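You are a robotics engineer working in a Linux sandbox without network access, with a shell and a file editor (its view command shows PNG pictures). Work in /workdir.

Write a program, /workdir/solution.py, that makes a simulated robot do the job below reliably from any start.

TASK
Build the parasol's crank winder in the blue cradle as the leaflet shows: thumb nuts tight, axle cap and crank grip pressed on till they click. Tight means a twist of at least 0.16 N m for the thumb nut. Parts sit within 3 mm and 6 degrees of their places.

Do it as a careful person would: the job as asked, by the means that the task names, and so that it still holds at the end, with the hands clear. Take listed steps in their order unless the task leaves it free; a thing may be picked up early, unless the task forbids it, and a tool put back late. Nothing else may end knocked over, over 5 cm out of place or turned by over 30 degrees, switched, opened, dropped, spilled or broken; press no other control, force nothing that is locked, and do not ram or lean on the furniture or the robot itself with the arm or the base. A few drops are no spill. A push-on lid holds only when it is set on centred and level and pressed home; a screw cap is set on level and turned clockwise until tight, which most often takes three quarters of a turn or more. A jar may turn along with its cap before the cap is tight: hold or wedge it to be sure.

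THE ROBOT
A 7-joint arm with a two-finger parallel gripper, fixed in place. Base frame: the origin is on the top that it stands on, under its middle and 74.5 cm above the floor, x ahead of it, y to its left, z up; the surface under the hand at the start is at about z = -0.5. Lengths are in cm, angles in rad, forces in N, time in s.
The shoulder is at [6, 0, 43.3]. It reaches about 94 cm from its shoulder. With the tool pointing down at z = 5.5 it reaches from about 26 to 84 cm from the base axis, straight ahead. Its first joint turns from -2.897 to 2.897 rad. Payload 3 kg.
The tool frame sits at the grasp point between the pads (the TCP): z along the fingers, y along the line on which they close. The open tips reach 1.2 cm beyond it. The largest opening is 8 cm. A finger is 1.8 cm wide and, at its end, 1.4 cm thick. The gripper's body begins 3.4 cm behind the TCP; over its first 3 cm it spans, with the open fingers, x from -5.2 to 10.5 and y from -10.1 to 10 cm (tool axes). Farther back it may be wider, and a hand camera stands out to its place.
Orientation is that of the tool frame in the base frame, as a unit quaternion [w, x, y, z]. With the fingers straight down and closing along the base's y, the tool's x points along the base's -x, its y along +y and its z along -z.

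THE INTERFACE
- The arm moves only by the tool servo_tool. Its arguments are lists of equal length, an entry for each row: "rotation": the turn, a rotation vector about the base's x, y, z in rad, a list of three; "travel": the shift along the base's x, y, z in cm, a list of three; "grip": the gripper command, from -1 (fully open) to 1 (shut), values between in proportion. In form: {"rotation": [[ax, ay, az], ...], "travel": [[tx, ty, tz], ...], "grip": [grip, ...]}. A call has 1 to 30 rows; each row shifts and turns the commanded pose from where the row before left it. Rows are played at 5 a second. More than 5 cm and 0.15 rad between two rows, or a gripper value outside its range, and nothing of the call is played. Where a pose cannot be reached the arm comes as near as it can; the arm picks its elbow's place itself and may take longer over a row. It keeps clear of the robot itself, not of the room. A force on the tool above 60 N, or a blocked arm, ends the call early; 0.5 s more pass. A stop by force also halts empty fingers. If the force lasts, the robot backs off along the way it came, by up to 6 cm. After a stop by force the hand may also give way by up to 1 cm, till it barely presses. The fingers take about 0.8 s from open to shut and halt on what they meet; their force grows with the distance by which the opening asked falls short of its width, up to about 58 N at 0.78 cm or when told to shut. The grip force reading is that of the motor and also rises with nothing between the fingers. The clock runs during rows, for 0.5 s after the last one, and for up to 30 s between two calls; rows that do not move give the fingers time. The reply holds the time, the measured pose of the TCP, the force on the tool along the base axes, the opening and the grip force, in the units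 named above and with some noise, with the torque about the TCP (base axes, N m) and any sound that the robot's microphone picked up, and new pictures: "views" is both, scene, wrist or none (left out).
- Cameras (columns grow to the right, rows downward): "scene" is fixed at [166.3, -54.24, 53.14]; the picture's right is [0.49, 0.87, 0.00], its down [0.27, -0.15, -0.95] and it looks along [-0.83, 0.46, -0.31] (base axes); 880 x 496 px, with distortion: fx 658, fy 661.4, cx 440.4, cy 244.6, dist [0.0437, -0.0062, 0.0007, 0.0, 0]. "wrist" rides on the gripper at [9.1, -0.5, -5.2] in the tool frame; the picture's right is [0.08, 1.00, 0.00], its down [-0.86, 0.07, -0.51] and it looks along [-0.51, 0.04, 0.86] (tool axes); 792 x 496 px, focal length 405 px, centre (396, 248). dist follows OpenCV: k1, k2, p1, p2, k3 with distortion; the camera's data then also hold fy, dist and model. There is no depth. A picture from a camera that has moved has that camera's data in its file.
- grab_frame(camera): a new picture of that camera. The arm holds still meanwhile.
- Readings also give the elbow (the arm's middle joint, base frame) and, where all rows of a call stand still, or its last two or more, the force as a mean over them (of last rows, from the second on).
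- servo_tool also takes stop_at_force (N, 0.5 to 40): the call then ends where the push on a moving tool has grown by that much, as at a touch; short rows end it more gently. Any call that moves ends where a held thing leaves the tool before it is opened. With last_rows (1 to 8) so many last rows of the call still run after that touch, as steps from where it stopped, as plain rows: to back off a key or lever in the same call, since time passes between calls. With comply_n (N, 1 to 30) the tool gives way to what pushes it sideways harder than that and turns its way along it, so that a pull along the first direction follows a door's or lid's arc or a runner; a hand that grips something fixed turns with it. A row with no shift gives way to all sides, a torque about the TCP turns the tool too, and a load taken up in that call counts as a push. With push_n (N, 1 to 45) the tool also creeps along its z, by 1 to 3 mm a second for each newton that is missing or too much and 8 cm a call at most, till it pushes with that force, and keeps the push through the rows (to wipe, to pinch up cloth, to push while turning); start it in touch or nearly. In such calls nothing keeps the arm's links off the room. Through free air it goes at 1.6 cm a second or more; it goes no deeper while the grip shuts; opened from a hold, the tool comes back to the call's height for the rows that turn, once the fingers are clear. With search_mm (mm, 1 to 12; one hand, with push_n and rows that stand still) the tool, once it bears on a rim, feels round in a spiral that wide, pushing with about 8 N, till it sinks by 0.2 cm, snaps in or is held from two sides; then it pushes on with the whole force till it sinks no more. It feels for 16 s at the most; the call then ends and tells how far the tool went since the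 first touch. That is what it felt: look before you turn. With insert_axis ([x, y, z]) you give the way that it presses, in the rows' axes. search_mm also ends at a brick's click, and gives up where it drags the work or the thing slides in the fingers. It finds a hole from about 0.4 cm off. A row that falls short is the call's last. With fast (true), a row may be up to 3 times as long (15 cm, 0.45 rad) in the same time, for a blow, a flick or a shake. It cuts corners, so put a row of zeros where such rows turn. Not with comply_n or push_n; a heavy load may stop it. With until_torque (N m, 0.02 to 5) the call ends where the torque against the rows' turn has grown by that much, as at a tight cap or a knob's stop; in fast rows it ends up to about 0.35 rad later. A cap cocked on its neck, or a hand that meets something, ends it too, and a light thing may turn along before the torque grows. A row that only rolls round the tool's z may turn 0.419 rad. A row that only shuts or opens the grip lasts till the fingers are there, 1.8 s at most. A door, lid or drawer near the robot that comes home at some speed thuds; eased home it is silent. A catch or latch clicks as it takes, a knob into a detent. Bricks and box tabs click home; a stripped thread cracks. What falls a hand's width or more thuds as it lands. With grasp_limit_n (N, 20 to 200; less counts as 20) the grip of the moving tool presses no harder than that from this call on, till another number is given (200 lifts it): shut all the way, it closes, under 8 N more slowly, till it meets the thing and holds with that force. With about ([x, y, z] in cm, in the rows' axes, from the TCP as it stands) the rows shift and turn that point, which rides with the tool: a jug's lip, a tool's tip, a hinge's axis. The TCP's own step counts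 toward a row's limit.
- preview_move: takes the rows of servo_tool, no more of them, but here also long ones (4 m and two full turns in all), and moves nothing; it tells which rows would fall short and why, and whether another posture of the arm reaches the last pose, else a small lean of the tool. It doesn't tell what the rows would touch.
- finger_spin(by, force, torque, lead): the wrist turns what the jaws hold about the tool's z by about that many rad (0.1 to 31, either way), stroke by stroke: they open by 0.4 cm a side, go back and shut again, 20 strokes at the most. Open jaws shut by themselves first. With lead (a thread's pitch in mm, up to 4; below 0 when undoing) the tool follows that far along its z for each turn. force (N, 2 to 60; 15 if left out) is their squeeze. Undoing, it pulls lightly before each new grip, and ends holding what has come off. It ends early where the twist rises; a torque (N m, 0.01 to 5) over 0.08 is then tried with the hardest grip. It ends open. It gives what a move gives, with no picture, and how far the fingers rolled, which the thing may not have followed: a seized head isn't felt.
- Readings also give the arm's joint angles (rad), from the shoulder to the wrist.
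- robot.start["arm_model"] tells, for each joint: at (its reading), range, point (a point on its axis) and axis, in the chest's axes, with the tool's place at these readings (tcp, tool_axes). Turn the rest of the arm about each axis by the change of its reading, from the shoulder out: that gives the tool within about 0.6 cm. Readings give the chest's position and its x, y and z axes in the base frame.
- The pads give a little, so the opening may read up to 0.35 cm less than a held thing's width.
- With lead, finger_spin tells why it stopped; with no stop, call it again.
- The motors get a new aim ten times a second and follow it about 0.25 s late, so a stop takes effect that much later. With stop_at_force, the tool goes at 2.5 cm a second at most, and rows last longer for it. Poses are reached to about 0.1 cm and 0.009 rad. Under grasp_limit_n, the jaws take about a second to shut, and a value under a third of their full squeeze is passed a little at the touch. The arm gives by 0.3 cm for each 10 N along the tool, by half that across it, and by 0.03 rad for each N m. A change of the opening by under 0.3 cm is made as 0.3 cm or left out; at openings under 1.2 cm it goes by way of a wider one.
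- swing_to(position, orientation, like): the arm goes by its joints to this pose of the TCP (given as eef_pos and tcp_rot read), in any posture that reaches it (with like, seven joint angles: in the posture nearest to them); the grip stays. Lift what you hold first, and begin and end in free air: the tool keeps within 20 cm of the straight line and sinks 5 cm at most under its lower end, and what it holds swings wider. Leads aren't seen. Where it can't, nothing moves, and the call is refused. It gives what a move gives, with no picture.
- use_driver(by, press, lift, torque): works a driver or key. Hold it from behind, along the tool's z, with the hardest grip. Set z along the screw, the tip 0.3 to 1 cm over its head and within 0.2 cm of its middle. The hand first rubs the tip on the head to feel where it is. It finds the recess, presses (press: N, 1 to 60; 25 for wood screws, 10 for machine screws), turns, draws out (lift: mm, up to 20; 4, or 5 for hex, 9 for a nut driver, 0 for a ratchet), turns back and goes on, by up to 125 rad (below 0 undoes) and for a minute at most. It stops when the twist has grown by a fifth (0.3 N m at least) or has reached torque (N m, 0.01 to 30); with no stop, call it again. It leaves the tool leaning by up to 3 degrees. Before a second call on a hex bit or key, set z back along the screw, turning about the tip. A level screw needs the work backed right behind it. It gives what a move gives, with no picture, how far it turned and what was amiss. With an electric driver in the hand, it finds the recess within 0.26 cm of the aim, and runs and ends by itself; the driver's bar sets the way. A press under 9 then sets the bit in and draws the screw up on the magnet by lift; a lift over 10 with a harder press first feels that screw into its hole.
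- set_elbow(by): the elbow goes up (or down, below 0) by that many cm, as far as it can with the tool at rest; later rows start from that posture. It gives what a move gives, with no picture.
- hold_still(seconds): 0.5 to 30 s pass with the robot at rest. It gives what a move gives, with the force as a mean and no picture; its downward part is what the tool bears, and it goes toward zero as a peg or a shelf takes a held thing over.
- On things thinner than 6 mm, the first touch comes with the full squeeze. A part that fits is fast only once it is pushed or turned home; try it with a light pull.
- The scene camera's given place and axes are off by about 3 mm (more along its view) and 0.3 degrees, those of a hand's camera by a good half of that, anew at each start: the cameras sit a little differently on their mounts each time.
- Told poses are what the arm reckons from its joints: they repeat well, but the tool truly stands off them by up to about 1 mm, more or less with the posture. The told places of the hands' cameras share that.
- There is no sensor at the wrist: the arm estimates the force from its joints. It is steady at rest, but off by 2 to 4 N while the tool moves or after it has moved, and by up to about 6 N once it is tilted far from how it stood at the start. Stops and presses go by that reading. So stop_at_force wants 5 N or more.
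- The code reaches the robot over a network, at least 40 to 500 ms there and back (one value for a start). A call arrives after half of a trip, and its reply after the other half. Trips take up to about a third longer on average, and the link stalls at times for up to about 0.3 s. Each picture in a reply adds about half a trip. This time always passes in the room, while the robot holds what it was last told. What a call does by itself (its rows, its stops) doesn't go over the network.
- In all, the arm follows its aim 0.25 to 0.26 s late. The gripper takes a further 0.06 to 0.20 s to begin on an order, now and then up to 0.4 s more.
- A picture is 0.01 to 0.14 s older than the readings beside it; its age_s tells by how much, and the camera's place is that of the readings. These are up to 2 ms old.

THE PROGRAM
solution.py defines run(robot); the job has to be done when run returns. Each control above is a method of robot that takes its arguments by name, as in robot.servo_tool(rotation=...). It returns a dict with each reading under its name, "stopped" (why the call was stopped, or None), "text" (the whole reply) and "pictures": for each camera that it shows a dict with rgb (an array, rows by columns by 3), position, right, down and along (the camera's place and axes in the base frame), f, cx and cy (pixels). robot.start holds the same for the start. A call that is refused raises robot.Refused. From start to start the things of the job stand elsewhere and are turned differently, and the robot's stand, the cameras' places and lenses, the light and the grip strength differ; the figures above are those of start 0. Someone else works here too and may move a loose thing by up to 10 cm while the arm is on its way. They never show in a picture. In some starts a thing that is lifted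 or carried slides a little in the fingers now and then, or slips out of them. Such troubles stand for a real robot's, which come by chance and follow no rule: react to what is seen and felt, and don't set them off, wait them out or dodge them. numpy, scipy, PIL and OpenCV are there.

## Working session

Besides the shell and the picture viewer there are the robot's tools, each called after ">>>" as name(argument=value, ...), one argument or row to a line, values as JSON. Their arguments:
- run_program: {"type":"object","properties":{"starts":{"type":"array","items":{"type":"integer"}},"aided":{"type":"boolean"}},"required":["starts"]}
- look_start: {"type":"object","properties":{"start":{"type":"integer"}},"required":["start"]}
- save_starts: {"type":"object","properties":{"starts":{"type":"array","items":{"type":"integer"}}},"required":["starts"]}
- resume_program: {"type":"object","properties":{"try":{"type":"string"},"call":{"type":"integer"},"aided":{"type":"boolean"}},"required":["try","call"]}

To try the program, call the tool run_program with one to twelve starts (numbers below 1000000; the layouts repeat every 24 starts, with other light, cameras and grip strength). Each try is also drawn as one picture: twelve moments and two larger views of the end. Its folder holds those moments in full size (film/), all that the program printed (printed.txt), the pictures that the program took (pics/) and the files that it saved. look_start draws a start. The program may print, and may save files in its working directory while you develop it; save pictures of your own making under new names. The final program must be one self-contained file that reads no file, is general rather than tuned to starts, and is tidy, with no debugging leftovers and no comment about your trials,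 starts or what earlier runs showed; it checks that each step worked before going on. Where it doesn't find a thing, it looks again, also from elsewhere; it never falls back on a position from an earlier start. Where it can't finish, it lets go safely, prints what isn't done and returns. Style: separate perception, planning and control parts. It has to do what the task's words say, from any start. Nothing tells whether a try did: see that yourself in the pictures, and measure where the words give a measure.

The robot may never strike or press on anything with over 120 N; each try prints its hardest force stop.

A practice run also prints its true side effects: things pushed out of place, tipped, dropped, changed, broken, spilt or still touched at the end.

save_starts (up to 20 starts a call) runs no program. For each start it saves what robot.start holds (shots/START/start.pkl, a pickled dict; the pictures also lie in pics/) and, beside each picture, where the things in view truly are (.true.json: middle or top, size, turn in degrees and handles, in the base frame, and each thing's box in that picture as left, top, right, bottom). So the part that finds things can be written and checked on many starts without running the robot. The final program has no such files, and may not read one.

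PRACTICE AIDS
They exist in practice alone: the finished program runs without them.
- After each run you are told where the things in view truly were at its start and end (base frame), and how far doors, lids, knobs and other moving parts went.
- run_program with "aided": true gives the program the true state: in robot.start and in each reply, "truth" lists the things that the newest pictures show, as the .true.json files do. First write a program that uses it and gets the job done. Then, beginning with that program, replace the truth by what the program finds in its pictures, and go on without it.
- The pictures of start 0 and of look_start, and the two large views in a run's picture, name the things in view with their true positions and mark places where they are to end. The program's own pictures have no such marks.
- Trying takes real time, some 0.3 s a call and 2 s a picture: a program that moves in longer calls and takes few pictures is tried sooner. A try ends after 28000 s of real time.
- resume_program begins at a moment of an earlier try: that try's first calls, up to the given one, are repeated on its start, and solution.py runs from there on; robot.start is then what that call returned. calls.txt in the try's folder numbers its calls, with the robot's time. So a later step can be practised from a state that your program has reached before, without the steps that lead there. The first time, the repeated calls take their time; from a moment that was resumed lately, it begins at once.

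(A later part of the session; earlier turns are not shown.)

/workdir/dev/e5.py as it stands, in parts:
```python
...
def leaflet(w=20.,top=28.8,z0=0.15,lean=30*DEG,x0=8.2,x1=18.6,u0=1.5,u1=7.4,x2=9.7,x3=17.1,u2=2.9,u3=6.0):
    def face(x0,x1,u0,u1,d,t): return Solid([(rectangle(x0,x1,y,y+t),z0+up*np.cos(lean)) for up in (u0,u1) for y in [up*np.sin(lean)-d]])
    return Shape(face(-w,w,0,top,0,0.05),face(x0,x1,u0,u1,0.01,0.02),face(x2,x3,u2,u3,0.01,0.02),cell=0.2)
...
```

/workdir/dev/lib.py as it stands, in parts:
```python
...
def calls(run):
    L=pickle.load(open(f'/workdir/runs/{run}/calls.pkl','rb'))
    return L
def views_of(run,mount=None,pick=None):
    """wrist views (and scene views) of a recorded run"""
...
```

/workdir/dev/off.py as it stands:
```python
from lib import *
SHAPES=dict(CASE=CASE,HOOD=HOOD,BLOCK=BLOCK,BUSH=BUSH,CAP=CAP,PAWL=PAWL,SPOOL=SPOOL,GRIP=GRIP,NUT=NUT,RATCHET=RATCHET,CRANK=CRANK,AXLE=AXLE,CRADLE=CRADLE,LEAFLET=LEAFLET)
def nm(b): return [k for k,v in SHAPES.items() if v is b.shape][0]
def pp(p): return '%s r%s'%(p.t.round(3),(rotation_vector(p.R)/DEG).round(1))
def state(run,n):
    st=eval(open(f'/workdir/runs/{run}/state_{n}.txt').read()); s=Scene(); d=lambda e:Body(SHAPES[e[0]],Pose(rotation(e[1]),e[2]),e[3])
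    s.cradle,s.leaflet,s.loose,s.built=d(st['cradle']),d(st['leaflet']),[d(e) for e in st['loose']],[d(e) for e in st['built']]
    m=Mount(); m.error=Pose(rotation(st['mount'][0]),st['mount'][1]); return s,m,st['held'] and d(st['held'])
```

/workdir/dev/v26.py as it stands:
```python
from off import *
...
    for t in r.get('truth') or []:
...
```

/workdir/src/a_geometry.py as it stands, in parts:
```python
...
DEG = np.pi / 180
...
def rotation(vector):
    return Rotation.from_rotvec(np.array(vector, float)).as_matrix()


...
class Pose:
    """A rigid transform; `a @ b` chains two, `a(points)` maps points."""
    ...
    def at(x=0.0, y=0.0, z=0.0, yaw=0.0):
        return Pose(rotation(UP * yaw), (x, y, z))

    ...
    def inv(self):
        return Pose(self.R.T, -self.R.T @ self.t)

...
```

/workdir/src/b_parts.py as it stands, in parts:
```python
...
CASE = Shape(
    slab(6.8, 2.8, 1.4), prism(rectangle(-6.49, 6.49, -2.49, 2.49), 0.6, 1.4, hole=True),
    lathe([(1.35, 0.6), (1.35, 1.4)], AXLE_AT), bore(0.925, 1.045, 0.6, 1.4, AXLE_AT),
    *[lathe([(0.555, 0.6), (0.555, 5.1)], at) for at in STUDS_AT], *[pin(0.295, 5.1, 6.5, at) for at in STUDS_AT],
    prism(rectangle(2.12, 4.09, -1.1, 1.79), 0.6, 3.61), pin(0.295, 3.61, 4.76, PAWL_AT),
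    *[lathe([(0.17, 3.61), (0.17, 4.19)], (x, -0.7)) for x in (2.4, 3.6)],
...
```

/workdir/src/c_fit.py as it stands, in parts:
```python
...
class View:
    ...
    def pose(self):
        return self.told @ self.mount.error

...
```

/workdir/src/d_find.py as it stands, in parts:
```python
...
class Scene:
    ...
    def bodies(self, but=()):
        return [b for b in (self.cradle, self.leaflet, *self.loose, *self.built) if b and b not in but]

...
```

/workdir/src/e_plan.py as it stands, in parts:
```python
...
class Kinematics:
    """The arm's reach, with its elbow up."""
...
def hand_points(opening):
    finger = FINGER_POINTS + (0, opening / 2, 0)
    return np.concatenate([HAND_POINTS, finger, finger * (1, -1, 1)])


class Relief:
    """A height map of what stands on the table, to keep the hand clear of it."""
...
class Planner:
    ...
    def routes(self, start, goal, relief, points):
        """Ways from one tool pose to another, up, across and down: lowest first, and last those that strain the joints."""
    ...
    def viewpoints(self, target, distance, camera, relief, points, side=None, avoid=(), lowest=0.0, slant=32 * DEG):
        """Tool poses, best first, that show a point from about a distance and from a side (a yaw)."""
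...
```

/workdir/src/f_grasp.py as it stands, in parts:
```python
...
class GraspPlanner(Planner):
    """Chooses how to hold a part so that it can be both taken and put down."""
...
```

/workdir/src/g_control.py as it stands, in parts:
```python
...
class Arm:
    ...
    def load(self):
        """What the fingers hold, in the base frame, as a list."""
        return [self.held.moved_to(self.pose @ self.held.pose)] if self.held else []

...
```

```bash
cd /workdir && cat src/f_grasp.py src/b_parts.py; R=$(ls -d runs/043_start17*); grep -n "^7[2-8] " $R/calls_log.txt | cut -c1-400
```

```text
# ======================================================================================
# Planning: the leaflet's steps, and how to hold each part
# ======================================================================================

PAD_MIDDLE, PAD_HALF, PAD_ROUNDING = 0.33, 0.44, 0.44
FULL_OPENING = 8.0
ALL_ROUND = range(0, 180, 15)
TILTS = np.arange(-49, 50, 7) * DEG
UPRIGHT = 14 * DEG


class Pinch:
    """Where the pads hold an upright part: the point between their tips, and the ways (degrees) they may close."""

    def __init__(self, width, tips, yaws=ALL_ROUND):
        self.width, self.tips, self.yaws = width, tips, yaws

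    def on(self, body):
        return [(body(self.tips), body.pose.yaw + yaw * DEG, self.width * body.scale) for yaw in self.yaws]


def disc(radius):
    return cv2.getStructuringElement(cv2.MORPH_ELLIPSE, (2 * round(radius) + 1,) * 2)


def any_pinches(body, cell=0.1):
    """All level pinches (tips, yaw, width) on a body however it lies: where its two sides bear opposite each other."""
    points = body(body.shape.skin)
    along = body.pose.R[:, 0] if abs(body.pose.axis[2]) > 0.95 else body.pose.axis
    for yaw in np.arctan2(along[1], along[0]) + np.array(ALL_ROUND) * DEG:
        frame = Pose.at(*body.middle[:2], body.lowest, yaw) @ Pose.at(y=-body.radius - 1)
        local = frame.inv(points)
        cells = tuple(np.maximum(np.round(local[:, 1:] / cell), 0).astype(int).T)
        sides = np.full((2, cells[0].max() + 10, cells[1].max() + 10), -99, np.float32)
        np.maximum.at(sides[0], cells, local[:, 0]), np.maximum.at(sides[1], cells, -local[:, 0])
        front, back = (cv2.dilate(side, disc(1.0 / cell)) for side in sides)
        opposed = cv2.dilate(sum(cv2.dilate(side, disc(1)) for side in sides), disc(0.5 / cell))
        firm = (opposed > 0.3) & (opposed > front + back - 0.08)
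        depth = ndimage.distance_transform_edt(firm) * (np.arange(firm.shape[1]) * cell >= 1.0)
        for _ in range(5):
            i, j = np.unravel_index(np.argmax(depth), depth.shape)
            if depth[i, j] > 0:
                yield frame([(front[i, j] - back[i, j]) / 2, i * cell, j * cell - pad_depth(UP)]), yaw, front[i, j] + back[i, j]
                depth[max(i - 3, 0):i + 4, max(j - 3, 0):j + 4] = 0


def pad_depth(way):
    """How far a pad reaches from its middle in a direction given in the tool frame."""
    return PAD_HALF * (abs(way[0]) + abs(way[2])) + PAD_ROUNDING


class Grasp:
    """A hold on a part: the tool's pose in the part's frame, the width between the pads, and their room."""

    def __init__(self, hold, width, room, cost):
        self.hold, self.width, self.cost = hold, width, cost
        self.opening = min(width + 2 * room, FULL_OPENING)


def hover_over(tool, body):
    """The tool drawn back until its tips are clear of what lies between them."""
    points = tool.inv(body(body.shape.bulk))
    return tool @ Pose.at(z=min(points[np.abs(points[:, 0]) < 1.5, 2].min(initial=0) - 2.2, -2.5))


class Step:
    """One step of the leaflet: a part and its seat on an earlier one, its host.

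    The part meets its guide `entry` above the seat; one that is screwed or pressed on comes to rest `short` of it.
    """

    def __init__(self, name, shape, host, seat, entry, *pinches, short=0.0):
        self.name, self.shape, self.host, self.seat = name, shape, host, np.array(seat)
        self.entry, self.pinches, self.short = entry, pinches, short
        self.slender = shape in (AXLE, GRIP)  # better taken lying than stood up on the table

    def ways_down(self):
        """Directions in the part that may point down as it is put aside, and how awkwardly each leaves it."""
        shape, downs, costs = self.shape, [], []
        for rest in shape.rests:
            down, spins = -rest.R[2], shape.folds or 36
            too_wide = np.ptp(shape.edges[:, 0] @ np.cross(down, UP)) > FULL_OPENING - 1.5 and not self.slender
            cost = 8 * abs(angle_between(down, -UP) - self.slender * np.pi / 2) + 8 * too_wide
            for spin, lean in itertools.product(range(spins), np.array([0, 10, 20]) * DEG):
                leaning = cone(rotation(UP * 2 * np.pi * spin / spins) @ down, lean, 16 if lean else 1)
                downs.extend(leaning), costs.extend([cost + 12 * lean] * len(leaning))
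        return np.array(downs), np.array(costs)


STEPS = [
    Step("case", CASE, CRADLE, (0, 0, PLATE_TOP), 1.15, *[Pinch(5.6, (x, 0, 0.2), [90]) for x in (0, -0.7, 0.7, -1.3)]),
    Step("lower bush", BUSH, CASE, (*AXLE_AT, 0.6), 0.8, Pinch(2.5, (0, 0, 0.95)), short=0.7),
    Step("axle", AXLE, CASE, (*AXLE_AT, 0.6), 1.4, Pinch(1.04, (0, 0, 4.6), [0, 60, 120])),
    Step("spool", SPOOL, CASE, (*AXLE_AT, 2.0), 6.8, Pinch(4.0, (0, 0, 0.15))),
    Step("ratchet wheel", RATCHET, CASE, (*AXLE_AT, 3.6), 5.2, Pinch(2.2, (0, 0, 0.78))),
    Step("pawl", PAWL, CASE, (*PAWL_AT, 3.61), 1.15, Pinch(2.75, (0, -0.615, 0.2), [90])),
    Step("hood", HOOD, CASE, (0, 0, 1.4), 7.4, Pinch(5.6, (0, 0, 2.5), [90])),
    Step("first thumb nut", NUT, CASE, (*STUDS_AT[0], 5.4), 1.1, Pinch(2.2, (0, 0, 0.2)), short=0.6),
    Step("second thumb nut", NUT, CASE, (*STUDS_AT[1], 5.4), 1.1, Pinch(2.2, (0, 0, 0.2)), short=0.6),
    Step("upper bush", BUSH, HOOD, (*AXLE_AT, 4.1), 3.3, Pinch(2.5, (0, 0, 0.95)), short=0.7),
    Step("crank arm", CRANK, HOOD, (*AXLE_AT, 5.5), 1.9, Pinch(2.51, (0, 0, 0.15), [90])),
    Step("axle cap", CAP, HOOD, (*AXLE_AT, 6.5), 0.9, Pinch(2.0, (0, 0, 0.3)), short=0.3),
    Step("crank grip", GRIP, CRANK, (CRANK_THROW, 0, 1.0), 1.8, Pinch(2.38, (0, 0, 1.9)), short=0.3),
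]


class GraspPlanner(Planner):
    """Chooses how to hold a part so that it can be both taken and put down."""

    def rate(self, poses, relief, opening):
        """A cost for how tight these tool poses are, in reach and in room; infinite where they can't be taken."""
        slack, clearance = self.assess(poses, relief, hand_points(opening))
        return 2 * (1 - slack.min()) ** 2 + 0.15 / clearance.min() if clearance.min() > 0 else np.inf

    def grasps(self, body, relief, pinches=None):
        """The grasps that can take a body where it lies, best first: these pinches along its axis, or else any."""
        lean = rotation(turn_between(UP, body.pose.axis if pinches else UP))
        pinches, tilts = (any_pinches(body), TILTS) if pinches is None else (pinches, [0])
        itself, weight, found = Relief(relief.table, [body]), body(body.shape.bulk.mean(0)), []
        for (tips, yaw, width), flip, tilt in itertools.product(pinches, (0, np.pi), tilts):
            axes = lean @ rotation(heading(yaw) * tilt) @ pointing_down(yaw + flip + np.pi / 2)
            tool = Pose(axes, tips + UP * pad_depth(axes[2])) @ Pose.at(z=-PAD_MIDDLE)
            if width > FULL_OPENING - 0.6 or not itself.clearance(tool(hand_points(width + 1.4))):
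                continue
            for room in (0.7, 0.35):
                cost = self.rate([tool, hover_over(tool, body), tool.shifted(3 * UP)], relief, width + 2 * room)
                if cost < np.inf:
                    cost += 2 * tilt ** 2 + 0.2 / room + 0.4 * np.linalg.norm(tool([0, 0, PAD_MIDDLE]) - weight)
                    found.append(Grasp(body.pose.inv @ tool, width, room, cost))
                    break
        return sorted(found, key=lambda grasp: grasp.cost)

    def fittings(self, step, body, seat, relief):
        """Grasps that take a part straight to its seat, each with the part's pose there, best first."""
        if body.tilt < UPRIGHT:
            grasps = self.grasps(body, relief, [place for pinch in step.pinches for place in pinch.on(body)])
        else:
            grasps = self.grasps(body, relief) if step.slender else []
        turns, found = step.shape.folds or 24, []
        for grasp in grasps:
            slant = angle_between(grasp.hold.axis, -UP)
            for goal in [seat @ Pose.at(yaw=2 * np.pi * k / turns) for k in range(turns) if slant < 57 * DEG]:
                tool = goal @ grasp.hold
                drop = self.drop(step, tool, relief, grasp.width)
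                way_down = [tool.shifted(UP * z) for z in (step.entry + 2, drop + min(step.short, 0.3) + 0.1)]
                cost = self.rate(way_down, relief, grasp.width + 0.8)
                found.append((grasp.cost + cost + drop + 4 * slant ** 2, grasp, goal))
        return [(grasp, goal) for cost, grasp, goal in sorted(found, key=lambda option: option[0]) if cost < np.inf]

    def drop(self, step, tool, relief, width):
        """How far above its seat a part that slides down the axle must be let go, for the hand to touch nothing."""
        if step.entry < 5:
            return 0.0
        heights = np.arange(0, 4, 0.1)
        clear = relief.clearance(tool(hand_points(width + 0.8)) + (heights[:, None, None] - 0.1) * UP) > 0
        return float(heights[np.argmax(clear)])

    def free_spots(self, body, ground, relief):
        """Roomy places in easy reach, best first, within the patch of table outlined by `ground`."""
        outline = ConvexHull(ground[:, :2]).equations
        marks = [np.arange(low, high, 2.0) for low, high in zip(ground.min(0)[:2], ground.max(0)[:2])]
        spots = np.array([(x, y, relief.table) for x, y in itertools.product(*marks)])
        spots = spots[(spots[:, :2] @ outline[:, :2].T + outline[:, 2]).max(1) < -body.radius / 2]
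        room = np.zeros(len(spots))
        for radius in np.arange(0, body.radius + 10, 2.0):
            circle = np.c_[ring(radius, 36), np.full(36, 0.5 + max(0, radius - body.radius - 3))]
            room += (room == radius) * 2 * (relief.clearance(spots[:, None] + circle) >= 2)
        radius = np.linalg.norm((spots - self.kinematics.shoulder)[:, :2], axis=1)
        cost = np.linalg.norm(spots - body.middle, axis=1) / 10 + np.abs(radius - np.clip(radius, 56 if body.tilt > 0.2 else 38, 66)) - room
        cost[room < body.radius / 2] = np.inf
        if body.tilt < 0.1:  # an upright part is moved only because its place is bad
            cost[np.linalg.norm((spots - body.middle)[:, :2], axis=1) < 5] += 10
        while np.isfinite(cost.min(initial=np.inf)):
            yield spots[np.argmin(cost)]
            cost[np.linalg.norm(spots - spots[np.argmin(cost)], axis=1) < 7] = np.inf

    def settings_down(self, step, body, seat, grasps, ground, relief):
        """Grasps, each with a pose on the table, that leave a part more upright or easier to get at, best first."""
        downs, awkwardness = step.ways_down()
        corners = body.shape.edges[:, 0] * body.scale
        depths, options = (corners[ConvexHull(corners).vertices] @ downs.T).max(0), []
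        for grasp in grasps:
            hand = grasp.hold(hand_points(grasp.width + 1))
            fall = np.maximum((hand[ConvexHull(hand).vertices] @ downs.T).max(0) + 0.08 - depths, 0)
            _, sideways, ahead = (downs @ grasp.hold.R).T
            costs = grasp.cost + awkwardness + 6 * fall + 6 * np.abs(sideways) + 1 - ahead
            costs[(ahead < np.cos(56 * DEG)) | (fall > 0.7)] = np.inf
            k = np.argmin(costs)
            axes = rotation(turn_between(downs[k], -UP))
            place = [*(-body.scale * axes @ body.shape.middle)[:2], depths[k] + fall[k]]
            options.append((costs[k], grasp, Pose(axes, place)))
        spots = list(itertools.islice(self.free_spots(body, ground, relief), 6))
        second_best = []
        for cost, grasp, pose in sorted(options, key=lambda option: option[0])[:80]:
            for goal in self.placings(body.moved_to(pose), grasp, spots, relief) if cost < np.inf else ():
                if self.fittings(step, body.moved_to(goal), seat, relief):
                    yield grasp, goal
                else:
                    second_best.append((grasp, goal))
            if len(second_best) > 10:
                break
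        yield from second_best

    def placings(self, body, grasp, spots, relief):
        """For each spot where there is room, the handiest way to turn a held part there."""
        for spot in spots:
            goals = [Pose.at(*spot, yaw) @ body.pose for yaw in np.arange(0, 360, 20) * DEG]
            goals = [goal for goal in goals if relief.clearance(body.moved_to(goal)(body.shape.bulk) + 0.2 * UP) >= 1]
            costs = [self.rate([(goal @ grasp.hold).shifted(UP * z) for z in (0, 6)], relief, grasp.width + 1)
                     + 3 * goal.axis @ heading(self.kinematics.polar(spot)[0]) for goal in goals]
            if min(costs, default=np.inf) < np.inf:
                yield goals[np.argmin(costs)]
# ======================================================================================
# Drawings of the parts, at nominal size; each stands on z = 0 as it does in the winder
# ======================================================================================

PLATE_TOP = 0.8
AXLE_AT, PAWL_AT, STUDS_AT = (-0.6, 0.0), (3.0, 0.9), ((-5.6, 0.0), (5.6, 0.0))
CRANK_THROW = 5.2
BLOCK_FLOOR, AXLE_PIVOT = 0.4 * UP, 1.1 * UP  # where the axle stands in its block, and what it leans about there
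LEAFLET_LEAN = 30 * DEG


def arc(radius, start, end, at=(0, 0), count=36):
    angles = np.linspace(start, end, count)
    return np.c_[np.cos(angles), np.sin(angles)] * radius + at


def bore(radius, mouth, z0, z1, at=(0, 0)):
    return lathe([(radius, z0), (radius, z1 - mouth + radius), (mouth, z1)], at, hole=True)


def socket(radius, depth):
    return lathe([(radius + 0.12, 0), (radius, 0.12), (radius, depth)], hole=True)


def pin(radius, z0, z1, at=(0, 0)):
    return lathe([(radius, z0), (radius, z1 - 0.1), (radius - 0.1, z1)], at)


def hex_hole(height):
    return hexagon([(1.1, 0), (1.1, height)], hole=True)


def slab(x, y, height, bevel=0.09):
    return Solid([(rectangle(d - x, x - d, d - y, y - d), z) for d, z in ((bevel, 0), (0, bevel), (0, height))])


def cradle_stop(x0, x1, y0, y1, ramp):
    """A block whose inner side slopes back by `ramp` (x, y) toward its top."""
    foot, top = rectangle(x0, x1, y0, y1), rectangle(x0 + ramp[0], x1, y0 + ramp[1], y1)
    return [Solid([(side * foot, PLATE_TOP), (side * foot, 1.52), (side * top, 1.95)]) for side in (1, -1)]


def leaflet_panel(x0, x1, up0, up1, proud=0.02, steps=2):
    """A rectangle on the leaflet, given across and up its leaning face."""
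    return Solid([(rectangle(x0, x1, y, y + 0.1), 0.45 + up * np.cos(LEAFLET_LEAN))
                  for up in np.linspace(up0, up1, steps) for y in [up * np.sin(LEAFLET_LEAN) - proud]])


@lru_cache(maxsize=8)
def jaws(opening):
    """The gripper's fingers at an opening, in the tool frame."""
    tip = [(0.875, -0.65)] + [(0.435 + 0.44 * np.cos(a), 0.67 + 0.44 * np.sin(a)) for a in np.arange(5) * 20 * DEG]
    pieces = [[(rectangle(-x, x, y0, y1), z) for x, z in tip] for y0, y1 in ((0.02, 0.975), (0.975, 1.47))]
    pieces.append([(rectangle(-1.13, 1.13, 1.89, 2.69), -2.7), (rectangle(-0.88, 0.88, 0.85, 1.6), -0.65)])
    return Shape(*[Solid([(side * (outline + (0, opening / 2)), z) for outline, z in piece])
                   for piece in pieces for side in (1, -1)])


CRADLE = Shape(
    slab(9.5, 5.49, PLATE_TOP),
    *cradle_stop(3.92, 5.7, 2.88, 3.66, (0, 0.28)), *cradle_stop(-5.7, -3.92, 2.88, 3.66, (0, 0.28)),
    *cradle_stop(6.88, 7.66, -1.39, 1.39, (0.28, 0)),
    *[lathe([(0.39, PLATE_TOP), (0.39, PLATE_TOP + 0.1)], (x, y)) for x in (-8.62, 8.62) for y in (-4.61, 4.61)],
    folds=2, paint="blue")
CASE = Shape(
    slab(6.8, 2.8, 1.4), prism(rectangle(-6.49, 6.49, -2.49, 2.49), 0.6, 1.4, hole=True),
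    lathe([(1.35, 0.6), (1.35, 1.4)], AXLE_AT), bore(0.925, 1.045, 0.6, 1.4, AXLE_AT),
    *[lathe([(0.555, 0.6), (0.555, 5.1)], at) for at in STUDS_AT], *[pin(0.295, 5.1, 6.5, at) for at in STUDS_AT],
    prism(rectangle(2.12, 4.09, -1.1, 1.79), 0.6, 3.61), pin(0.295, 3.61, 4.76, PAWL_AT),
    *[lathe([(0.17, 3.61), (0.17, 4.19)], (x, -0.7)) for x in (2.4, 3.6)],
    paint="green")
HOOD = Shape(
    prism(rectangle(-6.8, 6.8, -2.8, 2.8), 0, 4.0), prism(rectangle(-6.5, 6.5, -2.5, 2.5), 0, 3.7, hole=True),
    lathe([(1.395, 4.0), (1.395, 4.9)], AXLE_AT), bore(0.92, 1.04, 3.7, 4.9, AXLE_AT),
    *[lathe([(0.39, 3.7), (0.39, 4.0)], at, hole=True) for at in STUDS_AT],
    prism([(1.5, -0.28), (2.85, -0.28), (2.85, -0.91), (4.1, 0), (2.85, 0.91), (2.85, 0.28), (1.5, 0.28)], 3.8, 4.01),
    paint="green")
BUSH = Shape(
    lathe([(0.78, 0), (0.9, 0.12), (0.9, 0.8), (1.25, 0.8), (1.25, 1.4)]), bore(0.635, 0.735, 0, 1.4),
    folds=0, paint="brass")
AXLE = Shape(hexagon([(1.04, 0), (1.04, 6.98), (0.84, 7.15)]), pin(0.4, 7.1, 8.2), folds=6, paint="pale")
BLOCK = Shape(
    prism(rectangle(-3, 3, -2.5, 2.5), 0, 2.6), lathe([(0.68, 0.4), (0.68, 2.6)], hole=True),
    folds=2, reversible=True, paint="wood")
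SPOOL = Shape(
    lathe([(2.0, 0), (2.0, 0.25), (1.85, 0.25), (1.85, 1.35), (2.0, 1.35), (2.0, 1.6)]), hex_hole(1.6),
    folds=6, reversible=True, paint="black")
RATCHET = Shape(
    prism([r * heading((30 * k + lead) * DEG)[:2] for k in range(12) for r, lead in ((1.805, -3), (1.515, 0))], 0, 0.7),
    lathe([(1.1, 0.7), (1.1, 1.3)]), hex_hole(1.3), folds=6, paint="pale")
PAWL = Shape(
    prism(np.r_[arc(0.76, -1.2, np.pi + 1.2), [(-0.275, -1.99), (0.275, -1.99)]], 0, 1.1),
    prism([(-1.84, 0.09), (-1.84, -0.09), (-0.6, -0.43), (-0.6, 0.43)], 0, 0.68), bore(0.325, 0.45, 0, 1.1),
    paint="red")
NUT = Shape(
    lathe([(1.05, 0), (1.11, 0.06), (1.11, 1.23), (1.04, 1.3)]), bore(0.33, 0.455, 0, 1.3),
    folds=0, reversible=True, paint="black")
CRANK = Shape(
    prism(np.r_[arc(1.255, 0.66, 2 * np.pi - 0.66), arc(0.7, -np.pi / 2, np.pi / 2, (5.23, 0), 12)], 0, 1.0),
    pin(0.35, 1.0, 2.8, (CRANK_THROW, 0)), hex_hole(1.0), paint="pale")
CAP = Shape(lathe([(0.97, 0), (1.0, 0.03), (1.0, 1.16), (0.69, 1.48)]), socket(0.41, 1.0), folds=0, paint="red")
GRIP = Shape(
    lathe([(0.79, 0), (0.89, 0.1), (0.915, 1.75), (1.19, 2.65), (1.19, 3.1), (0.79, 3.5)]),
    socket(0.36, 1.9), folds=0, paint="black")
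LEAFLET = Shape(
    leaflet_panel(-20.03, 20.03, 0, 28.65, proud=0, steps=30),
    leaflet_panel(8.2, 18.56, 1.33, 7.32), leaflet_panel(9.7, 17.08, 2.83, 5.81), cell=0.2)
118:72 servo_ 379.9 [0.0, 0.0, 0.0] {'grasp_limit_n': 200} -> [52.46, 61.72, 1.44] F [-0.12, 1.1, 0.49] Tz 0.11 op 5.25 66.6
119:73 servo_ 382.2 [0.0, 0.0, 1.22] {'stop_at_force': 14} -> [52.44, 61.69, 2.71] F [-0.1, 1.1, -1.0] Tz -0.06 op 5.25 66.9
120:74 servo_ 384.4 [-21.23, -27.75, 2.46]  -> [45.19, 57.78, 2.65] F [0.4, 1.9, -0.2] Tz 0.0 op 2.85 67.0 stopped in row 6: the held thing left the tool; the commanded pose is now the measured one
121:75 servo_ 385.7 [0.0, 0.0, 0.0] {'grasp_limit_n': 200} -> [45.2, 57.79, 2.65] F [0.56, 1.5, -0.12] Tz 0.0 op 2.85 67.1
122:76 servo_ 392.2 [-8.55, 1.22, 0.08]  -> [36.62, 58.95, 2.62] F [0.8, 0.9, 0.9] Tz 0.06 op 2.85 66.9
123:77 servo_ 394.2 [0.0, 0.0, -1.6] {'stop_at_force': 8} -> [36.69, 59.05, 2.64] F [0.6, 0.4, -0.5] Tz 0.0 op 2.81 66.9 stopped in row 4: the force on the tool changed by as much as was asked; the commanded pose now lies on the row's line, as far along as the tool got
124:78 servo_ 396.2 [0.0, 0.0, 0.0] {'grasp_limit_n': 200} -> [36.6, 58.96, 2.64] F [0.58, 0.39, -0.87] Tz 0.0 op 3.74 0.1
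```

```bash
cd /workdir/dev && cat > v30.py <<'EOF'
from off import *
run='043_start17'
s,m,_=state(run,63); C=calls(run); P=GraspPlanner(C[0][2]); rel=Relief(s.table,s.bodies())
st=eval(open(f'/workdir/runs/{run}/state_63.txt').read()); aim=Pose(rotation(st['aim'][0]),st['aim'][1])
W,_=views_of(run,m,pick=[20]); cam=W[0].tool.inv@W[0].told
b=[b for b in s.loose if b.shape is CASE][0]; hull=hand_points(8)
print(pp(s.leaflet.pose))
for p in itertools.islice(P.viewpoints(b.middle,12+1.2*b.radius,cam,rel,hull,np.arctan2(aim.R[1,0],aim.R[0,0]),lowest=6),8):
    t=time.time(); r=list(P.routes(aim,p,rel,hull)); print(p.t,len(r),time.time()-t)
EOF
python3 v30.py; python3 v26.py 043_start17 leaflet | head -20
```

```text
call 0 pic 0 leaflet ([56.2, 23.9, 13.8], -105.0) 0
call 372 pic 112 leaflet ([56.8, 23.6, 13.8], -103.0) 0Traceback (most recent call last):
  File "/workdir/dev/v30.py", line 6, in <module>
    b=[b for b in s.loose if b.shape is CASE][0]; hull=hand_points(8)
      ~~~~~~~~~~~~~~~~~~~~~~~~~~~~~~~~~~~~~~~^^^
IndexError: list index out of range
```

```bash
cd /workdir/dev && sed -i 's/^b=\[b for b in s.loose if b.shape is CASE\]\[0\]/b=Body(CASE,Pose.at(53.27,61.81,-0.05,174*DEG),s.scale)/' v30.py && python3 v30.py; cat v26.py; R=../runs/043_start17; grep -n "^\[3[0-9][0-9] " $R/log.txt | cut -c1-200 | head -60
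```

```text
[46.446 26.511  0.119] r[  -0.    -0.  -105.1]
[52.548 60.11  15.592] 4 0.22281146049499512
[53.012 59.981 15.592] 4 0.209763765335083
[52.132 60.354 15.592] 4 0.20902061462402344
[53.495 59.976 15.592] 4 0.20753860473632812
[51.794 60.699 15.592] 4 0.21809601783752441
[53.962 60.097 15.592] 4 0.20694446563720703
[51.194 57.498 13.375] 4 0.20349550247192383
[54.058 63.023 17.264] 5 0.22553753852844238
from off import *
run=sys.argv[1]; name=sys.argv[2]; last=None; k=0; p=0
for n,kw,r in calls(run):
    k+=('eef_pos' in r and n!='start'); p+=n=='grab_frame'
    for t in r.get('truth') or []:
        if name in t['name'] and (t['centre'],t['yaw'])!=last: last=(t['centre'],t['yaw']); print('call',k,'pic',p,t['name'],last,t['tilt'])
        elif name in t['name'] and len(sys.argv)>3: print(k,end=' ')
119:[302 p98] tighten 0.77 0.21
120:[307 p98] tighten 0.11 0.28
121:[311 p100]   host CASE 0.46 544 [-0.02  0.02  0.03] r[-0.   0.  -0.2]
122:[311 p100] check 0.64 0.64 [-0.02  0.1  -0.03] r[ 0.  0. -0.] free 0.64 [-0.02  0.1  -0.03] r[0.1 0.4 0.3]
123:[311 p100] ===== second thumb nut STATE 536
124:[313 p102] measure 0.65 0.65 moved [-0.01 -0.01  0.02] tilt 0.03 low 0.06
125:[313 p102] direct [0.  0.  1.4] r[  -0. -180.   -0.] tilt 0.03 [29.98 29.45  5.93] r[  0.    0.  -29.8]
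126:[320 p103] closed 1.92 want 2.08 [-0.03  0.01 -0.01] r[-0.4 -0.1 -0.1]
127:[322 p104] held 0.70 193 [-0.03 -0.01  0.03] r[ 0.1  0.1 -0.1]
128:[322 p104]   host CASE 0.38 274 [ 0.02 -0.01  0.  ] r[ 0.   0.  -0.3]
129:[328 p104] lowered [0.05 0.03 0.47] drop 0.00 False
130:[342 p104] twirled 0.47 12
131:[346 p104] tighten 0.93 0.22
132:[351 p104] tighten 0.07 0.35
133:[355 p106]   host CASE 0.47 458 [-0.    0.06  0.04] r[0.  0.  0.4]
134:[355 p106] check 0.64 0.64 [-0.04 -0.05 -0.07] r[0. 0. 0.] free 0.65 [-0.04 -0.06 -0.08] r[-0.2  0.3  0.8]
135:[355 p106] ===== upper bush STATE 595
136:[357 p108] measure 0.65 0.65 moved [ 0.02  0.08 -0.09] tilt 0.10 low 0.01
137:[357 p108] aside [-0.27  0.08  1.44] r[-173.    22.8   32. ] tilt 21.00 [44.   -7.   -0.03] r[  0.   0. -60.]
138:[363 p109] closed 2.22 want 2.39 [-0.08  0.02  0.01] r[0.  0.3 0. ]
139:[366 p109] down [-0.07  0.05  0.08]
140:[368 p109] ===== upper bush STATE 617
141:[370 p111] measure 0.69 0.69 moved [-0.01  0.02 -0.02] tilt 0.03 low 0.05
142:[370 p111] direct [-0.   -0.    2.11] r[  68.9 -166.3   -0. ] tilt 0.03 [31.48 35.06  5.97] r[  0.    0.  -74.4]
143:[376 p112] closed 2.18 want 2.37 [ 0.01  0.01 -0.05] r[ 0.1  0.3 -0.1]
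144:[379 p113] held 0.77 219 [-0.04 -0.05  0.  ] r[ 0.1 -0.   0.4]
145:[379 p113]   host HOOD 0.62 603 [ 0.05 -0.07 -0.  ] r[ 0.   0.  -0.6]
146:[385 p113] lowered [0.03 0.03 0.09] drop 0.00 False
147:[394 p113] push 7.20 0.06 [-0.7 -1.8] False
148:[395 p113] push 17.20 0.01 [-2.4 -4.2] False
149:[396 p113] push 25.80 0.01 [-1.7 -4.7] False
150:[397 p113] press [-0.01  0.    0.34] True
```

```bash
cd /workdir/dev && python3 v26.py 043_start17 leaflet x | tr ' ' '\n' | uniq | tr '\n' ' ' | cut -c1-900; echo; python3 - <<'EOF'
from off import *
run='043_start17'
s,m,_=state(run,617); C=calls(run); K=Kinematics(C[0][2]); L=s.leaflet
# distance of hand points & arm joints to the leaflet plane
model=C[0][2]['arm_model']
def fk(j):
    pts=np.array(model['point'],float); ax=np.array(model['axis'],float); at=np.array(model['at'])
    pts=np.r_[pts,[model['tcp']]]
    for i in range(7):
        R=rotation(ax[i]*(j[i]-at[i])); pts[i+1:]=(pts[i+1:]-pts[i])@R.T+pts[i]; ax[i+1:]=ax[i+1:]@R.T
    return pts+C[0][2]['chest position']
n=np.array([0,-np.cos(30*DEG),np.sin(30*DEG)]); u=np.array([0,np.sin(30*DEG),np.cos(30*DEG)])
def dist(p):
    l=L.pose.inv(p)-[0,0,.45]; a=np.maximum(np.abs(l[:,0])-20.03*L.scale,0); b=np.maximum(np.maximum(l@u-28.65*L.scale,-l@u),0); c=l@n
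    return np.sqrt(a*a+b*b+c*c)
k=0; out=[]
for name,kw,r in C[1:]:
    if 'eef_pos' not in r: continue
    k+=1; q=r['tcp_rot']; T=Pose(Rotation.from_quat([*q[1:],q[0]]).as_matrix(),r['eef_pos'])
    d=dist(T(hand_points(r['opening']))).min(); J=fk(r['joint angles']); dj=dist(J)
    if d<2.5 or dj[3:7].min()<9: print(k,r['eef_pos'],round(d,1),dj[3:7].round(1),np.round(r['joint angles'],2),r['contact_force'])
EOF
```

```text
call 0 pic 0 leaflet ([56.2, 23.9, 13.8], -105.0) 0 1 2 4 5 6 7 8 9 10 11 16 18 19 20 21 22 23 24 25 26 27 28 29 30 31 32 33 34 35 36 37 38 39 40 46 47 57 58 59 60 61 62 63 64 65 66 67 68 69 70 71 72 73 74 75 76 77 78 79 80 81 82 83 84 85 86 87 88 89 90 91 92 93 94 95 96 97 98 99 100 101 102 103 104 105 106 107 108 109 110 111 112 113 114 115 116 117 118 119 120 121 122 123 124 125 126 127 128 129 130 131 132 133 134 135 136 137 138 139 140 141 142 143 144 145 146 147 148 149 150 151 152 153 154 155 156 157 158 159 160 161 162 163 164 165 166 167 168 169 170 171 172 173 174 175 176 177 178 179 180 181 182 183 184 185 186 187 188 189 190 191 192 193 194 195 196 197 198 199 200 201 202 203 204 205 206 207 208 209 210 211 212 213 214 215 216 217 218 219 220 221 222 223 224 225 226 227 228 229 230 231 232 233 234 235 236 237 238 239 240 241 242 243 244 245 246 247 248 249 250 251 252 253 254

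177 [42.24, 35.26, 1.98] 2.3 [52.3 23.7 23.7 11.2] [ 1.21  0.85 -0.3   2.13  0.92  0.29  0.83] [1.0, 1.0, -0.2]
178 [42.24, 35.27, 1.99] 2.4 [52.3 23.7 23.7 11.2] [ 1.21  0.85 -0.3   2.13  0.92  0.29  0.83] [0.9, 1.1, 0.0]
```

```bash
cd /workdir/dev && python3 v26.py 043_start17 leaflet x | tr ' ' '\n' | uniq | tr '\n' ' ' | cut -c900-1600; echo; grep -E "^(35[4-9]|36[0-9]|37[0-2]) " ../runs/043_start17/calls_log.txt | cut -c1-260;  python3 - <<'EOF'
from off import *
run='043_start17'
s,m,_=state(run,595); C=calls(run); k=0
print(s.leaflet.scale,s.leaflet(np.array([[-20,0,0.45],[20,0,0.45],[-20,14.3,25],[20,14.3,25]])))
for name,kw,r in C[1:]:
    if 'eef_pos' not in r: continue
    k+=1
    if 354<k<373:
        q=r['tcp_rot']; T=Pose(Rotation.from_quat([*q[1:],q[0]]).as_matrix(),r['eef_pos']); print(k,s.leaflet.pose.inv(T.t),np.round(r['joint angles'],2),(s.leaflet.pose.inv@T).R[:,0])
EOF
```

```text
4 255 256 257 258 259 260 261 262 263 264 265 266 267 268 269 270 271 272 273 274 275 276 277 278 279 280 281 282 283 284 285 286 287 288 289 290 291 292 293 294 295 296 297 298 299 300 301 302 303 304 305 306 307 308 309 310 311 312 313 314 315 316 317 318 319 320 321 322 323 324 325 326 327 328 329 330 331 332 333 334 335 336 337 338 339 340 341 342 343 344 345 346 347 348 349 350 351 352 353 354 355 356 357 358 359 360 361 362 363 364 365 366 367 368 369 370 371 call 372 pic 112 leaflet ([56.8, 23.6, 13.8], -103.0) 0 373 374 375 376 377 378 379 380 381 382 383 384 385 386 387 388 389 390 391 392 393 394 395 396 397 398 399 400 401 402 403 404 405 406 407 408 409 410 411 412 413 414 415 416

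354 servo_ 1272.2 [-1.47, -1.3, 3.1]  -> [28.4, 28.14, 13.0] F [0.5, 1.2, -0.9] Tz 0.07 op 7.99 0.0
355 servo_ 1277.4 [0.17, 2.78, 0.0]  -> [28.57, 30.94, 12.95] F [0.1, -0.2, -0.8] Tz 0.05 op 7.99 0.0
356 servo_ 1283.0 [-3.29, -23.77, -4.36]  -> [25.29, 7.09, 8.58] F [0.9, 1.1, 0.0] Tz 0.18 op 7.99 0.1
357 servo_ 1288.0 [3.38, -2.54, -1.94]  -> [28.68, 4.6, 6.59] F [1.7, 0.1, -1.1] Tz 0.17 op 7.99 0.1
358 servo_ 1298.2 [-2.63, -1.35, -2.92]  -> [26.08, 3.27, 3.77] F [0.6, 0.7, -0.5] Tz 0.22 op 3.77 0.1
359 servo_ 1301.2 [-0.7, 0.26, -1.94] {'stop_at_force': 14} -> [25.38, 3.51, 1.8] F [0.8, 0.0, -0.9] Tz 0.21 op 3.77 0.0
360 servo_ 1302.4 [0.01, 0.01, 0.02]  -> [25.38, 3.47, 1.79] F [1.2, 1.0, -1.1] Tz 0.26 op 3.77 0.0
361 servo_ 1303.6 [0.01, 0.03, 0.02]  -> [25.33, 3.57, 1.83] F [0.5, 0.3, -0.5] Tz 0.21 op 3.77 0.1
362 servo_ 1305.1 [-0.13, 0.05, -0.37] {'stop_at_force': 7} -> [25.19, 3.59, 1.47] F [0.6, 0.6, -0.1] Tz 0.25 op 3.77 0.0
363 servo_ 1306.8 [0.0, 0.0, 0.0] {'grasp_limit_n': 200} -> [25.19, 3.59, 1.47] F [0.58, 0.64, -0.03] Tz 0.26 op 2.22 67.2
364 servo_ 1309.0 [-0.0, 0.0, 1.17] {'stop_at_force': 14} -> [25.16, 3.59, 2.63] F [0.5, 0.9, -1.4] Tz 0.17 op 2.22 67.0
365 servo_ 1313.7 [18.66, -10.3, 0.08]  -> [43.88, -6.68, 2.78] F [1.1, -0.1, -1.6] Tz 0.08 op 2.18 67.3
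366 servo_ 1316.6 [0.0, -0.0, -1.6] {'stop_at_force': 8} -> [43.86, -6.67, 1.49] F [0.2, -0.7, -1.5] Tz 0.06 op 2.18 66.8 stopped in row 9: the force on the tool changed by as much as was asked; the commanded pose now lies on the row's line, as far along as th
367 servo_ 1318.4 [0.0, 0.0, 0.0] {'grasp_limit_n': 200} -> [43.86, -6.67, 1.48] F [0.14, -0.67, -1.21] Tz 0.07 op 3.11 0.1
368 servo_ 1320.0 [0.24, -0.85, 2.37]  -> [44.11, -7.57, 3.82] F [-0.2, 0.7, -1.5] Tz 0.02 op 3.11 0.0
369 servo_ 1322.4 [-0.09, 0.86, 5.88]  -> [44.01, -6.74, 9.74] F [0.3, 0.3, -0.2] Tz -0.03 op 7.99 0.0
370 servo_ 1327.5 [0.31, -0.43, 0.0]  -> [44.33, -7.08, 9.72] F [0.2, 0.5, -0.7] Tz -0.03 op 7.99 0.0
371 servo_ 1333.2 [-0.38, 0.08, -5.11]  -> [43.97, -7.01, 4.65] F [0.3, 0.4, -0.8] Tz 0.06 op 3.77 0.0
372 servo_ 1336.1 [-0.01, -0.01, -2.08] {'stop_at_force': 14} -> [43.89, -7.02, 2.48] F [0.8, 0.3, -0.8] Tz 0.05 op 3.77 0.1 the forearm leant on something, up to 8 N
1.0952102878954257 [[52.148 47.66   0.612]
 [40.744  5.362  0.612]
 [67.27  43.583 27.499]
 [55.865  1.285 27.499]]
355 [  0.377 -18.413  12.831] [ 1.3   0.32 -0.23  2.7   0.58  0.14 -1.87] [ 0.476  0.879 -0.003]
356 [ 24.259 -15.371   8.461] [ 0.51  0.37  0.08  2.96  0.98  0.1  -2.59] [ 0.643  0.757 -0.116]
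357 [ 25.78  -11.45    6.471] [ 0.74  0.5  -0.22  2.82  1.19  0.22 -1.28] [ 0.754 -0.613  0.235]
358 [ 27.741 -13.614   3.651] [-0.02  0.6   0.25  2.82  0.98  0.07 -3.56] [ 0.091  0.928 -0.361]
359 [ 27.692 -14.352   1.681] [-0.16  0.71  0.33  2.81  0.85 -0.05 -3.48] [ 0.097  0.928 -0.361]
360 [ 27.73  -14.342   1.671] [-0.17  0.71  0.33  2.83  0.76 -0.06 -3.41] [ 0.097  0.927 -0.362]
361 [ 27.647 -14.416   1.711] [-0.18  0.72  0.34  2.83  0.76 -0.08 -3.4 ] [ 0.105  0.93  -0.353]
362 [ 27.664 -14.556   1.351] [-0.19  0.74  0.34  2.83  0.76 -0.09 -3.4 ] [ 0.105  0.93  -0.353]
363 [ 27.664 -14.556   1.351] [-0.19  0.74  0.34  2.83  0.76 -0.09 -3.4 ] [ 0.105  0.93  -0.353]
364 [ 27.672 -14.585   2.511] [-0.18  0.68  0.34  2.85  0.76 -0.06 -3.39] [ 0.105  0.93  -0.353]
365 [32.714  6.163  2.661] [-0.4   0.68  0.19  2.44  0.74  0.29 -2.81] [ 0.81   0.47  -0.351]
366 [32.71   6.141  1.371] [-0.42  0.72  0.2   2.42  0.74  0.26 -2.82] [ 0.811  0.47  -0.35 ]
367 [32.71   6.141  1.361] [-0.42  0.72  0.2   2.42  0.74  0.26 -2.82] [ 0.81   0.47  -0.351]
368 [33.514  6.617  3.701] [-0.41  0.64  0.17  2.44  0.71  0.32 -2.79] [ 0.811  0.467 -0.351]
369 [32.739  6.304  9.621] [ 0.01  0.44 -0.06  2.65  0.61  0.06 -2.47] [ 0.871  0.491 -0.011]
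370 [32.984  6.701  9.601] [ 0.36  0.49 -0.33  2.58  1.08  0.17 -1.25] [ 0.488 -0.873 -0.01 ]
371 [33.01   6.336  4.531] [ 0.06  0.64 -0.02  2.48  1.21  0.02 -1.83] [ 0.799 -0.602 -0.007]
372 [33.04   6.261  2.361] [-0.02  0.72  0.05  2.42  1.31 -0.03 -1.95] [ 0.798 -0.603 -0.008]
```

```bash
cd /workdir && grep -l "leant" runs/*/calls_log.txt | while read f; do echo $f $(grep -c leant $f); grep leant $f | sed 's/.*->/->/' | cut -c1-200 | head -3; done; ls runs/043_start17 runs/043_start17/film
```

```text
runs/030_start13/calls_log.txt 2
-> [67.04, 22.12, 1.73] F [-0.3, 0.5, -1.3] Tz 0.01 op 4.0 0.2 the forearm leant on something, up to 16 N
-> [67.07, 22.13, 1.79] F [0.25, 1.44, 0.79] Tz -0.07 op 2.42 32.2 the forearm leant on something, up to 14 N
runs/036_start7/calls_log.txt 3
-> [24.72, 76.06, 6.22] F [-0.1, 0.4, 0.9] Tz 0.09 op 4.39 0.1 the forearm leant on something, up to 9 N
-> [24.71, 76.09, 5.88] F [-0.3, -0.2, 0.5] Tz 0.09 op 4.39 0.1 the forearm leant on something, up to 8 N
-> [24.67, 76.07, 5.87] F [0.05, -0.53, 1.77] Tz 0.09 op 2.9 64.4 the forearm leant on something, up to 7 N
runs/043_start17/calls_log.txt 1
-> [43.89, -7.02, 2.48] F [0.8, 0.3, -0.8] Tz 0.05 op 3.77 0.1 the forearm leant on something, up to 8 N
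runs/043_start17:
calls.pkl
calls.txt
calls_log.txt
film
film.png
log.txt
pics
printed.txt
solution.py
state_129.txt
state_166.txt
state_206.txt
state_254.txt
state_286.txt
state_319.txt
state_356.txt
state_380.txt
state_416.txt
state_454.txt
state_476.txt
state_536.txt
state_595.txt
state_617.txt
state_63.txt
state_665.txt
state_686.txt
state_719.txt
state_752.txt
state_786.txt

runs/043_start17/film:
00_0s.png
01_36s.png
02_73s.png
03_189s.png
04_272s.png
05_392s.png
06_548s.png
07_753s.png
08_981s.png
09_1215s.png
10_1425s.png
11_1623s.png
```

View /workdir/start0/pics/000_scene.png

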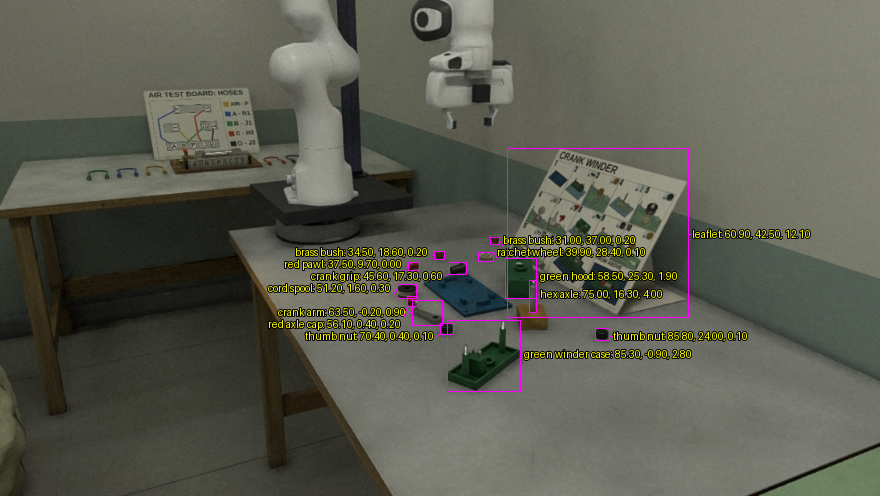

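```bash
cd /workdir/dev && cat > v31.py <<'EOF'
from off import *
import glob,os
def fk(start,j):
    model=start['arm_model']
    pts=np.array(model['point'],float); ax=np.array(model['axis'],float); at=np.array(model['at'])
    pts=np.r_[pts,[model['tcp']]]
    for i in range(7):
        R=rotation(ax[i]*(j[i]-at[i])); pts[i+1:]=(pts[i+1:]-pts[i])@R.T+pts[i]; ax[i+1:]=ax[i+1:]@R.T
    return pts+start['chest position'],ax
u=np.array([0,np.sin(30*DEG),np.cos(30*DEG)])
sheet=np.array([(x,0,.45)+u*h for x in np.linspace(-20.03,20.03,81) for h in np.linspace(0,28.65,58)])
if __name__=='__main__':
  rows=[]
  for d in sorted(glob.glob('/workdir/runs/0[34]*')):
    run=os.path.basename(d); sts=sorted(int(f.split('_')[-1][:-4]) for f in glob.glob(d+'/state_*'))
    if not sts or not os.path.exists(d+'/calls.pkl'): continue
    s,m,_=state(run,sts[0]); C=calls(run); 
    if 'arm_model' not in C[0][2]: continue
    P=s.leaflet(sheet); k=0; best=None
    for name,kw,r in C[1:]:
        if 'eef_pos' not in r: continue
        k+=1; J,A=fk(C[0][2],r['joint angles']); z=A[4]*np.sign(A[4]@(J[5]-J[3])); y=A[5]; x=np.cross(y,z)
        loc=(P-J[5])@np.c_[x,y,z]
        dd=np.hypot(np.hypot(loc[:,0],np.maximum(loc[:,2],np.maximum(-15-loc[:,2],0))),np.maximum(np.abs(loc[:,1])-8,0)); i=np.argmin(dd)
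        row=(dd[i],run,k,loc[i].round(1),'LEANT' if 'leant' in r['text'] else '',s.leaflet.pose.inv(J[5]).round(1),(s.leaflet.pose.R.T@y).round(2),np.round(r['joint angles'],2)[2:6])
        if row[4]: print(*row)
        elif best is None or row[0]<best[0]: best=row
    if best[0]<9: print('   ',*best)
    del C
EOF
python3 v31.py; python3 -c "
import pickle;d=pickle.load(open('/workdir/shots/0/start.pkl','rb'));print(d['arm_model'])"
```

```text
23.11386434699064 030_start13 435 [-1.3 27.8 11.9] LEANT [  8.5 -25.7  16. ] [-0.18  0.98 -0.01] [-0.03  1.88  0.07 -0.28]
23.155621703081074 030_start13 436 [-1.4 27.9 11.8] LEANT [  8.4 -25.7  15.9] [-0.18  0.98 -0.01] [-0.03  1.88  0.07 -0.28]
    4.415070130245537 031_start1 366 [  0.7 -11.6   2.4]  [-22.3   3.3  27.8] [-0.37 -0.93 -0.  ] [ 0.26  1.02 -0.32  0.91]
    7.638384372395011 036_start12 71 [ 4.4 12.5  4.3]  [-23.1  -1.4  22.8] [0.73 0.68 0.  ] [ 0.12  2.38  1.52 -0.09]
4.122538096333668 036_start7 197 [ 1.2 11.2  2.3] LEANT [21.2  2.3 25.7] [-0.25  0.97  0.05] [ 0.05  1.   -0.    0.75]
3.9791746028284525 036_start7 198 [ 1.  11.3  2.1] LEANT [21.3  2.3 25.4] [-0.25  0.97  0.05] [ 0.05  0.98 -0.    0.75]
3.9539147543297246 036_start7 199 [ 0.9 11.3  2.1] LEANT [21.2  2.3 25.3] [-0.25  0.97  0.05] [ 0.05  0.99 -0.    0.75]
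    5.426245016401667 036_start7 196 [ 1.2 12.4  2.9]  [21.1  2.1 28. ] [-0.25  0.97  0.04] [0.04 1.07 0.   0.75]
    7.545315161595237 038_start12 11 [ 4.5 12.4  4.3]  [-23.2  -1.4  22.8] [ 0.72  0.7  -0.  ] [ 0.12  2.38  1.5  -0.09]
    7.5235996422337745 042_start12 10 [ 4.3 12.5  4.3]  [-23.1  -1.3  22.8] [0.73 0.69 0.  ] [ 0.13  2.38  1.51 -0.1 ]
    6.82445930657793 043_start15 255 [ 0.7 13.6  3.8]  [19.2 -5.5 17.6] [-0.37  0.93 -0.02] [-0.05  1.04  0.04  0.35]
4.078520704511523 043_start17 372 [-1.9 11.   2.1] LEANT [25.6  1.5 23.1] [-0.52  0.85  0.01] [ 0.05  2.42  1.31 -0.03]
    4.050264473178785 043_start17 375 [-2.2 10.9  1.8]  [25.6  1.5 22.8] [-0.54  0.84  0.  ] [ 0.03  2.42  1.29 -0.02]
{'at': [0.47892, -0.19967, 0.03386, 2.57401, 0.01012, 0.76655, 0.5044], 'range': [[-2.86234, 2.86234], [-1.72788, 1.72788], [-2.86234, 2.86234], [0.10472, 3.03687], [-2.86234, 2.86234], [-0.57596, 3.12414], [-3.64774, 2.07694]], 'point': [[6.0, 0.0, 0.0], [6.0, 0.0, 0.0], [0.44, -2.89, 30.98], [7.48, 1.08, 32.61], [35.97, 16.93, 10.69], [35.97, 16.93, 10.69], [43.67, 21.19, 0.0]], 'axis': [[0.0, 0.0, 1.0], [-0.4608, 0.8875, 0.0], [-0.176, -0.0914, 0.9801], [-0.49, 0.8717, -0.0067], [0.6074, 0.3359, -0.7199], [-0.4836, 0.8753, 0.0003], [0.0003, 0.0005, -1.0]], 'slides': [False, False, False, False, False, False, False], 'tcp': [43.68, 21.19, -10.0], 'tool_axes': [[-1.0, -0.0004, -0.0003], [-0.0004, 1.0, 0.0005], [0.0003, 0.0005, -1.0]]}
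```

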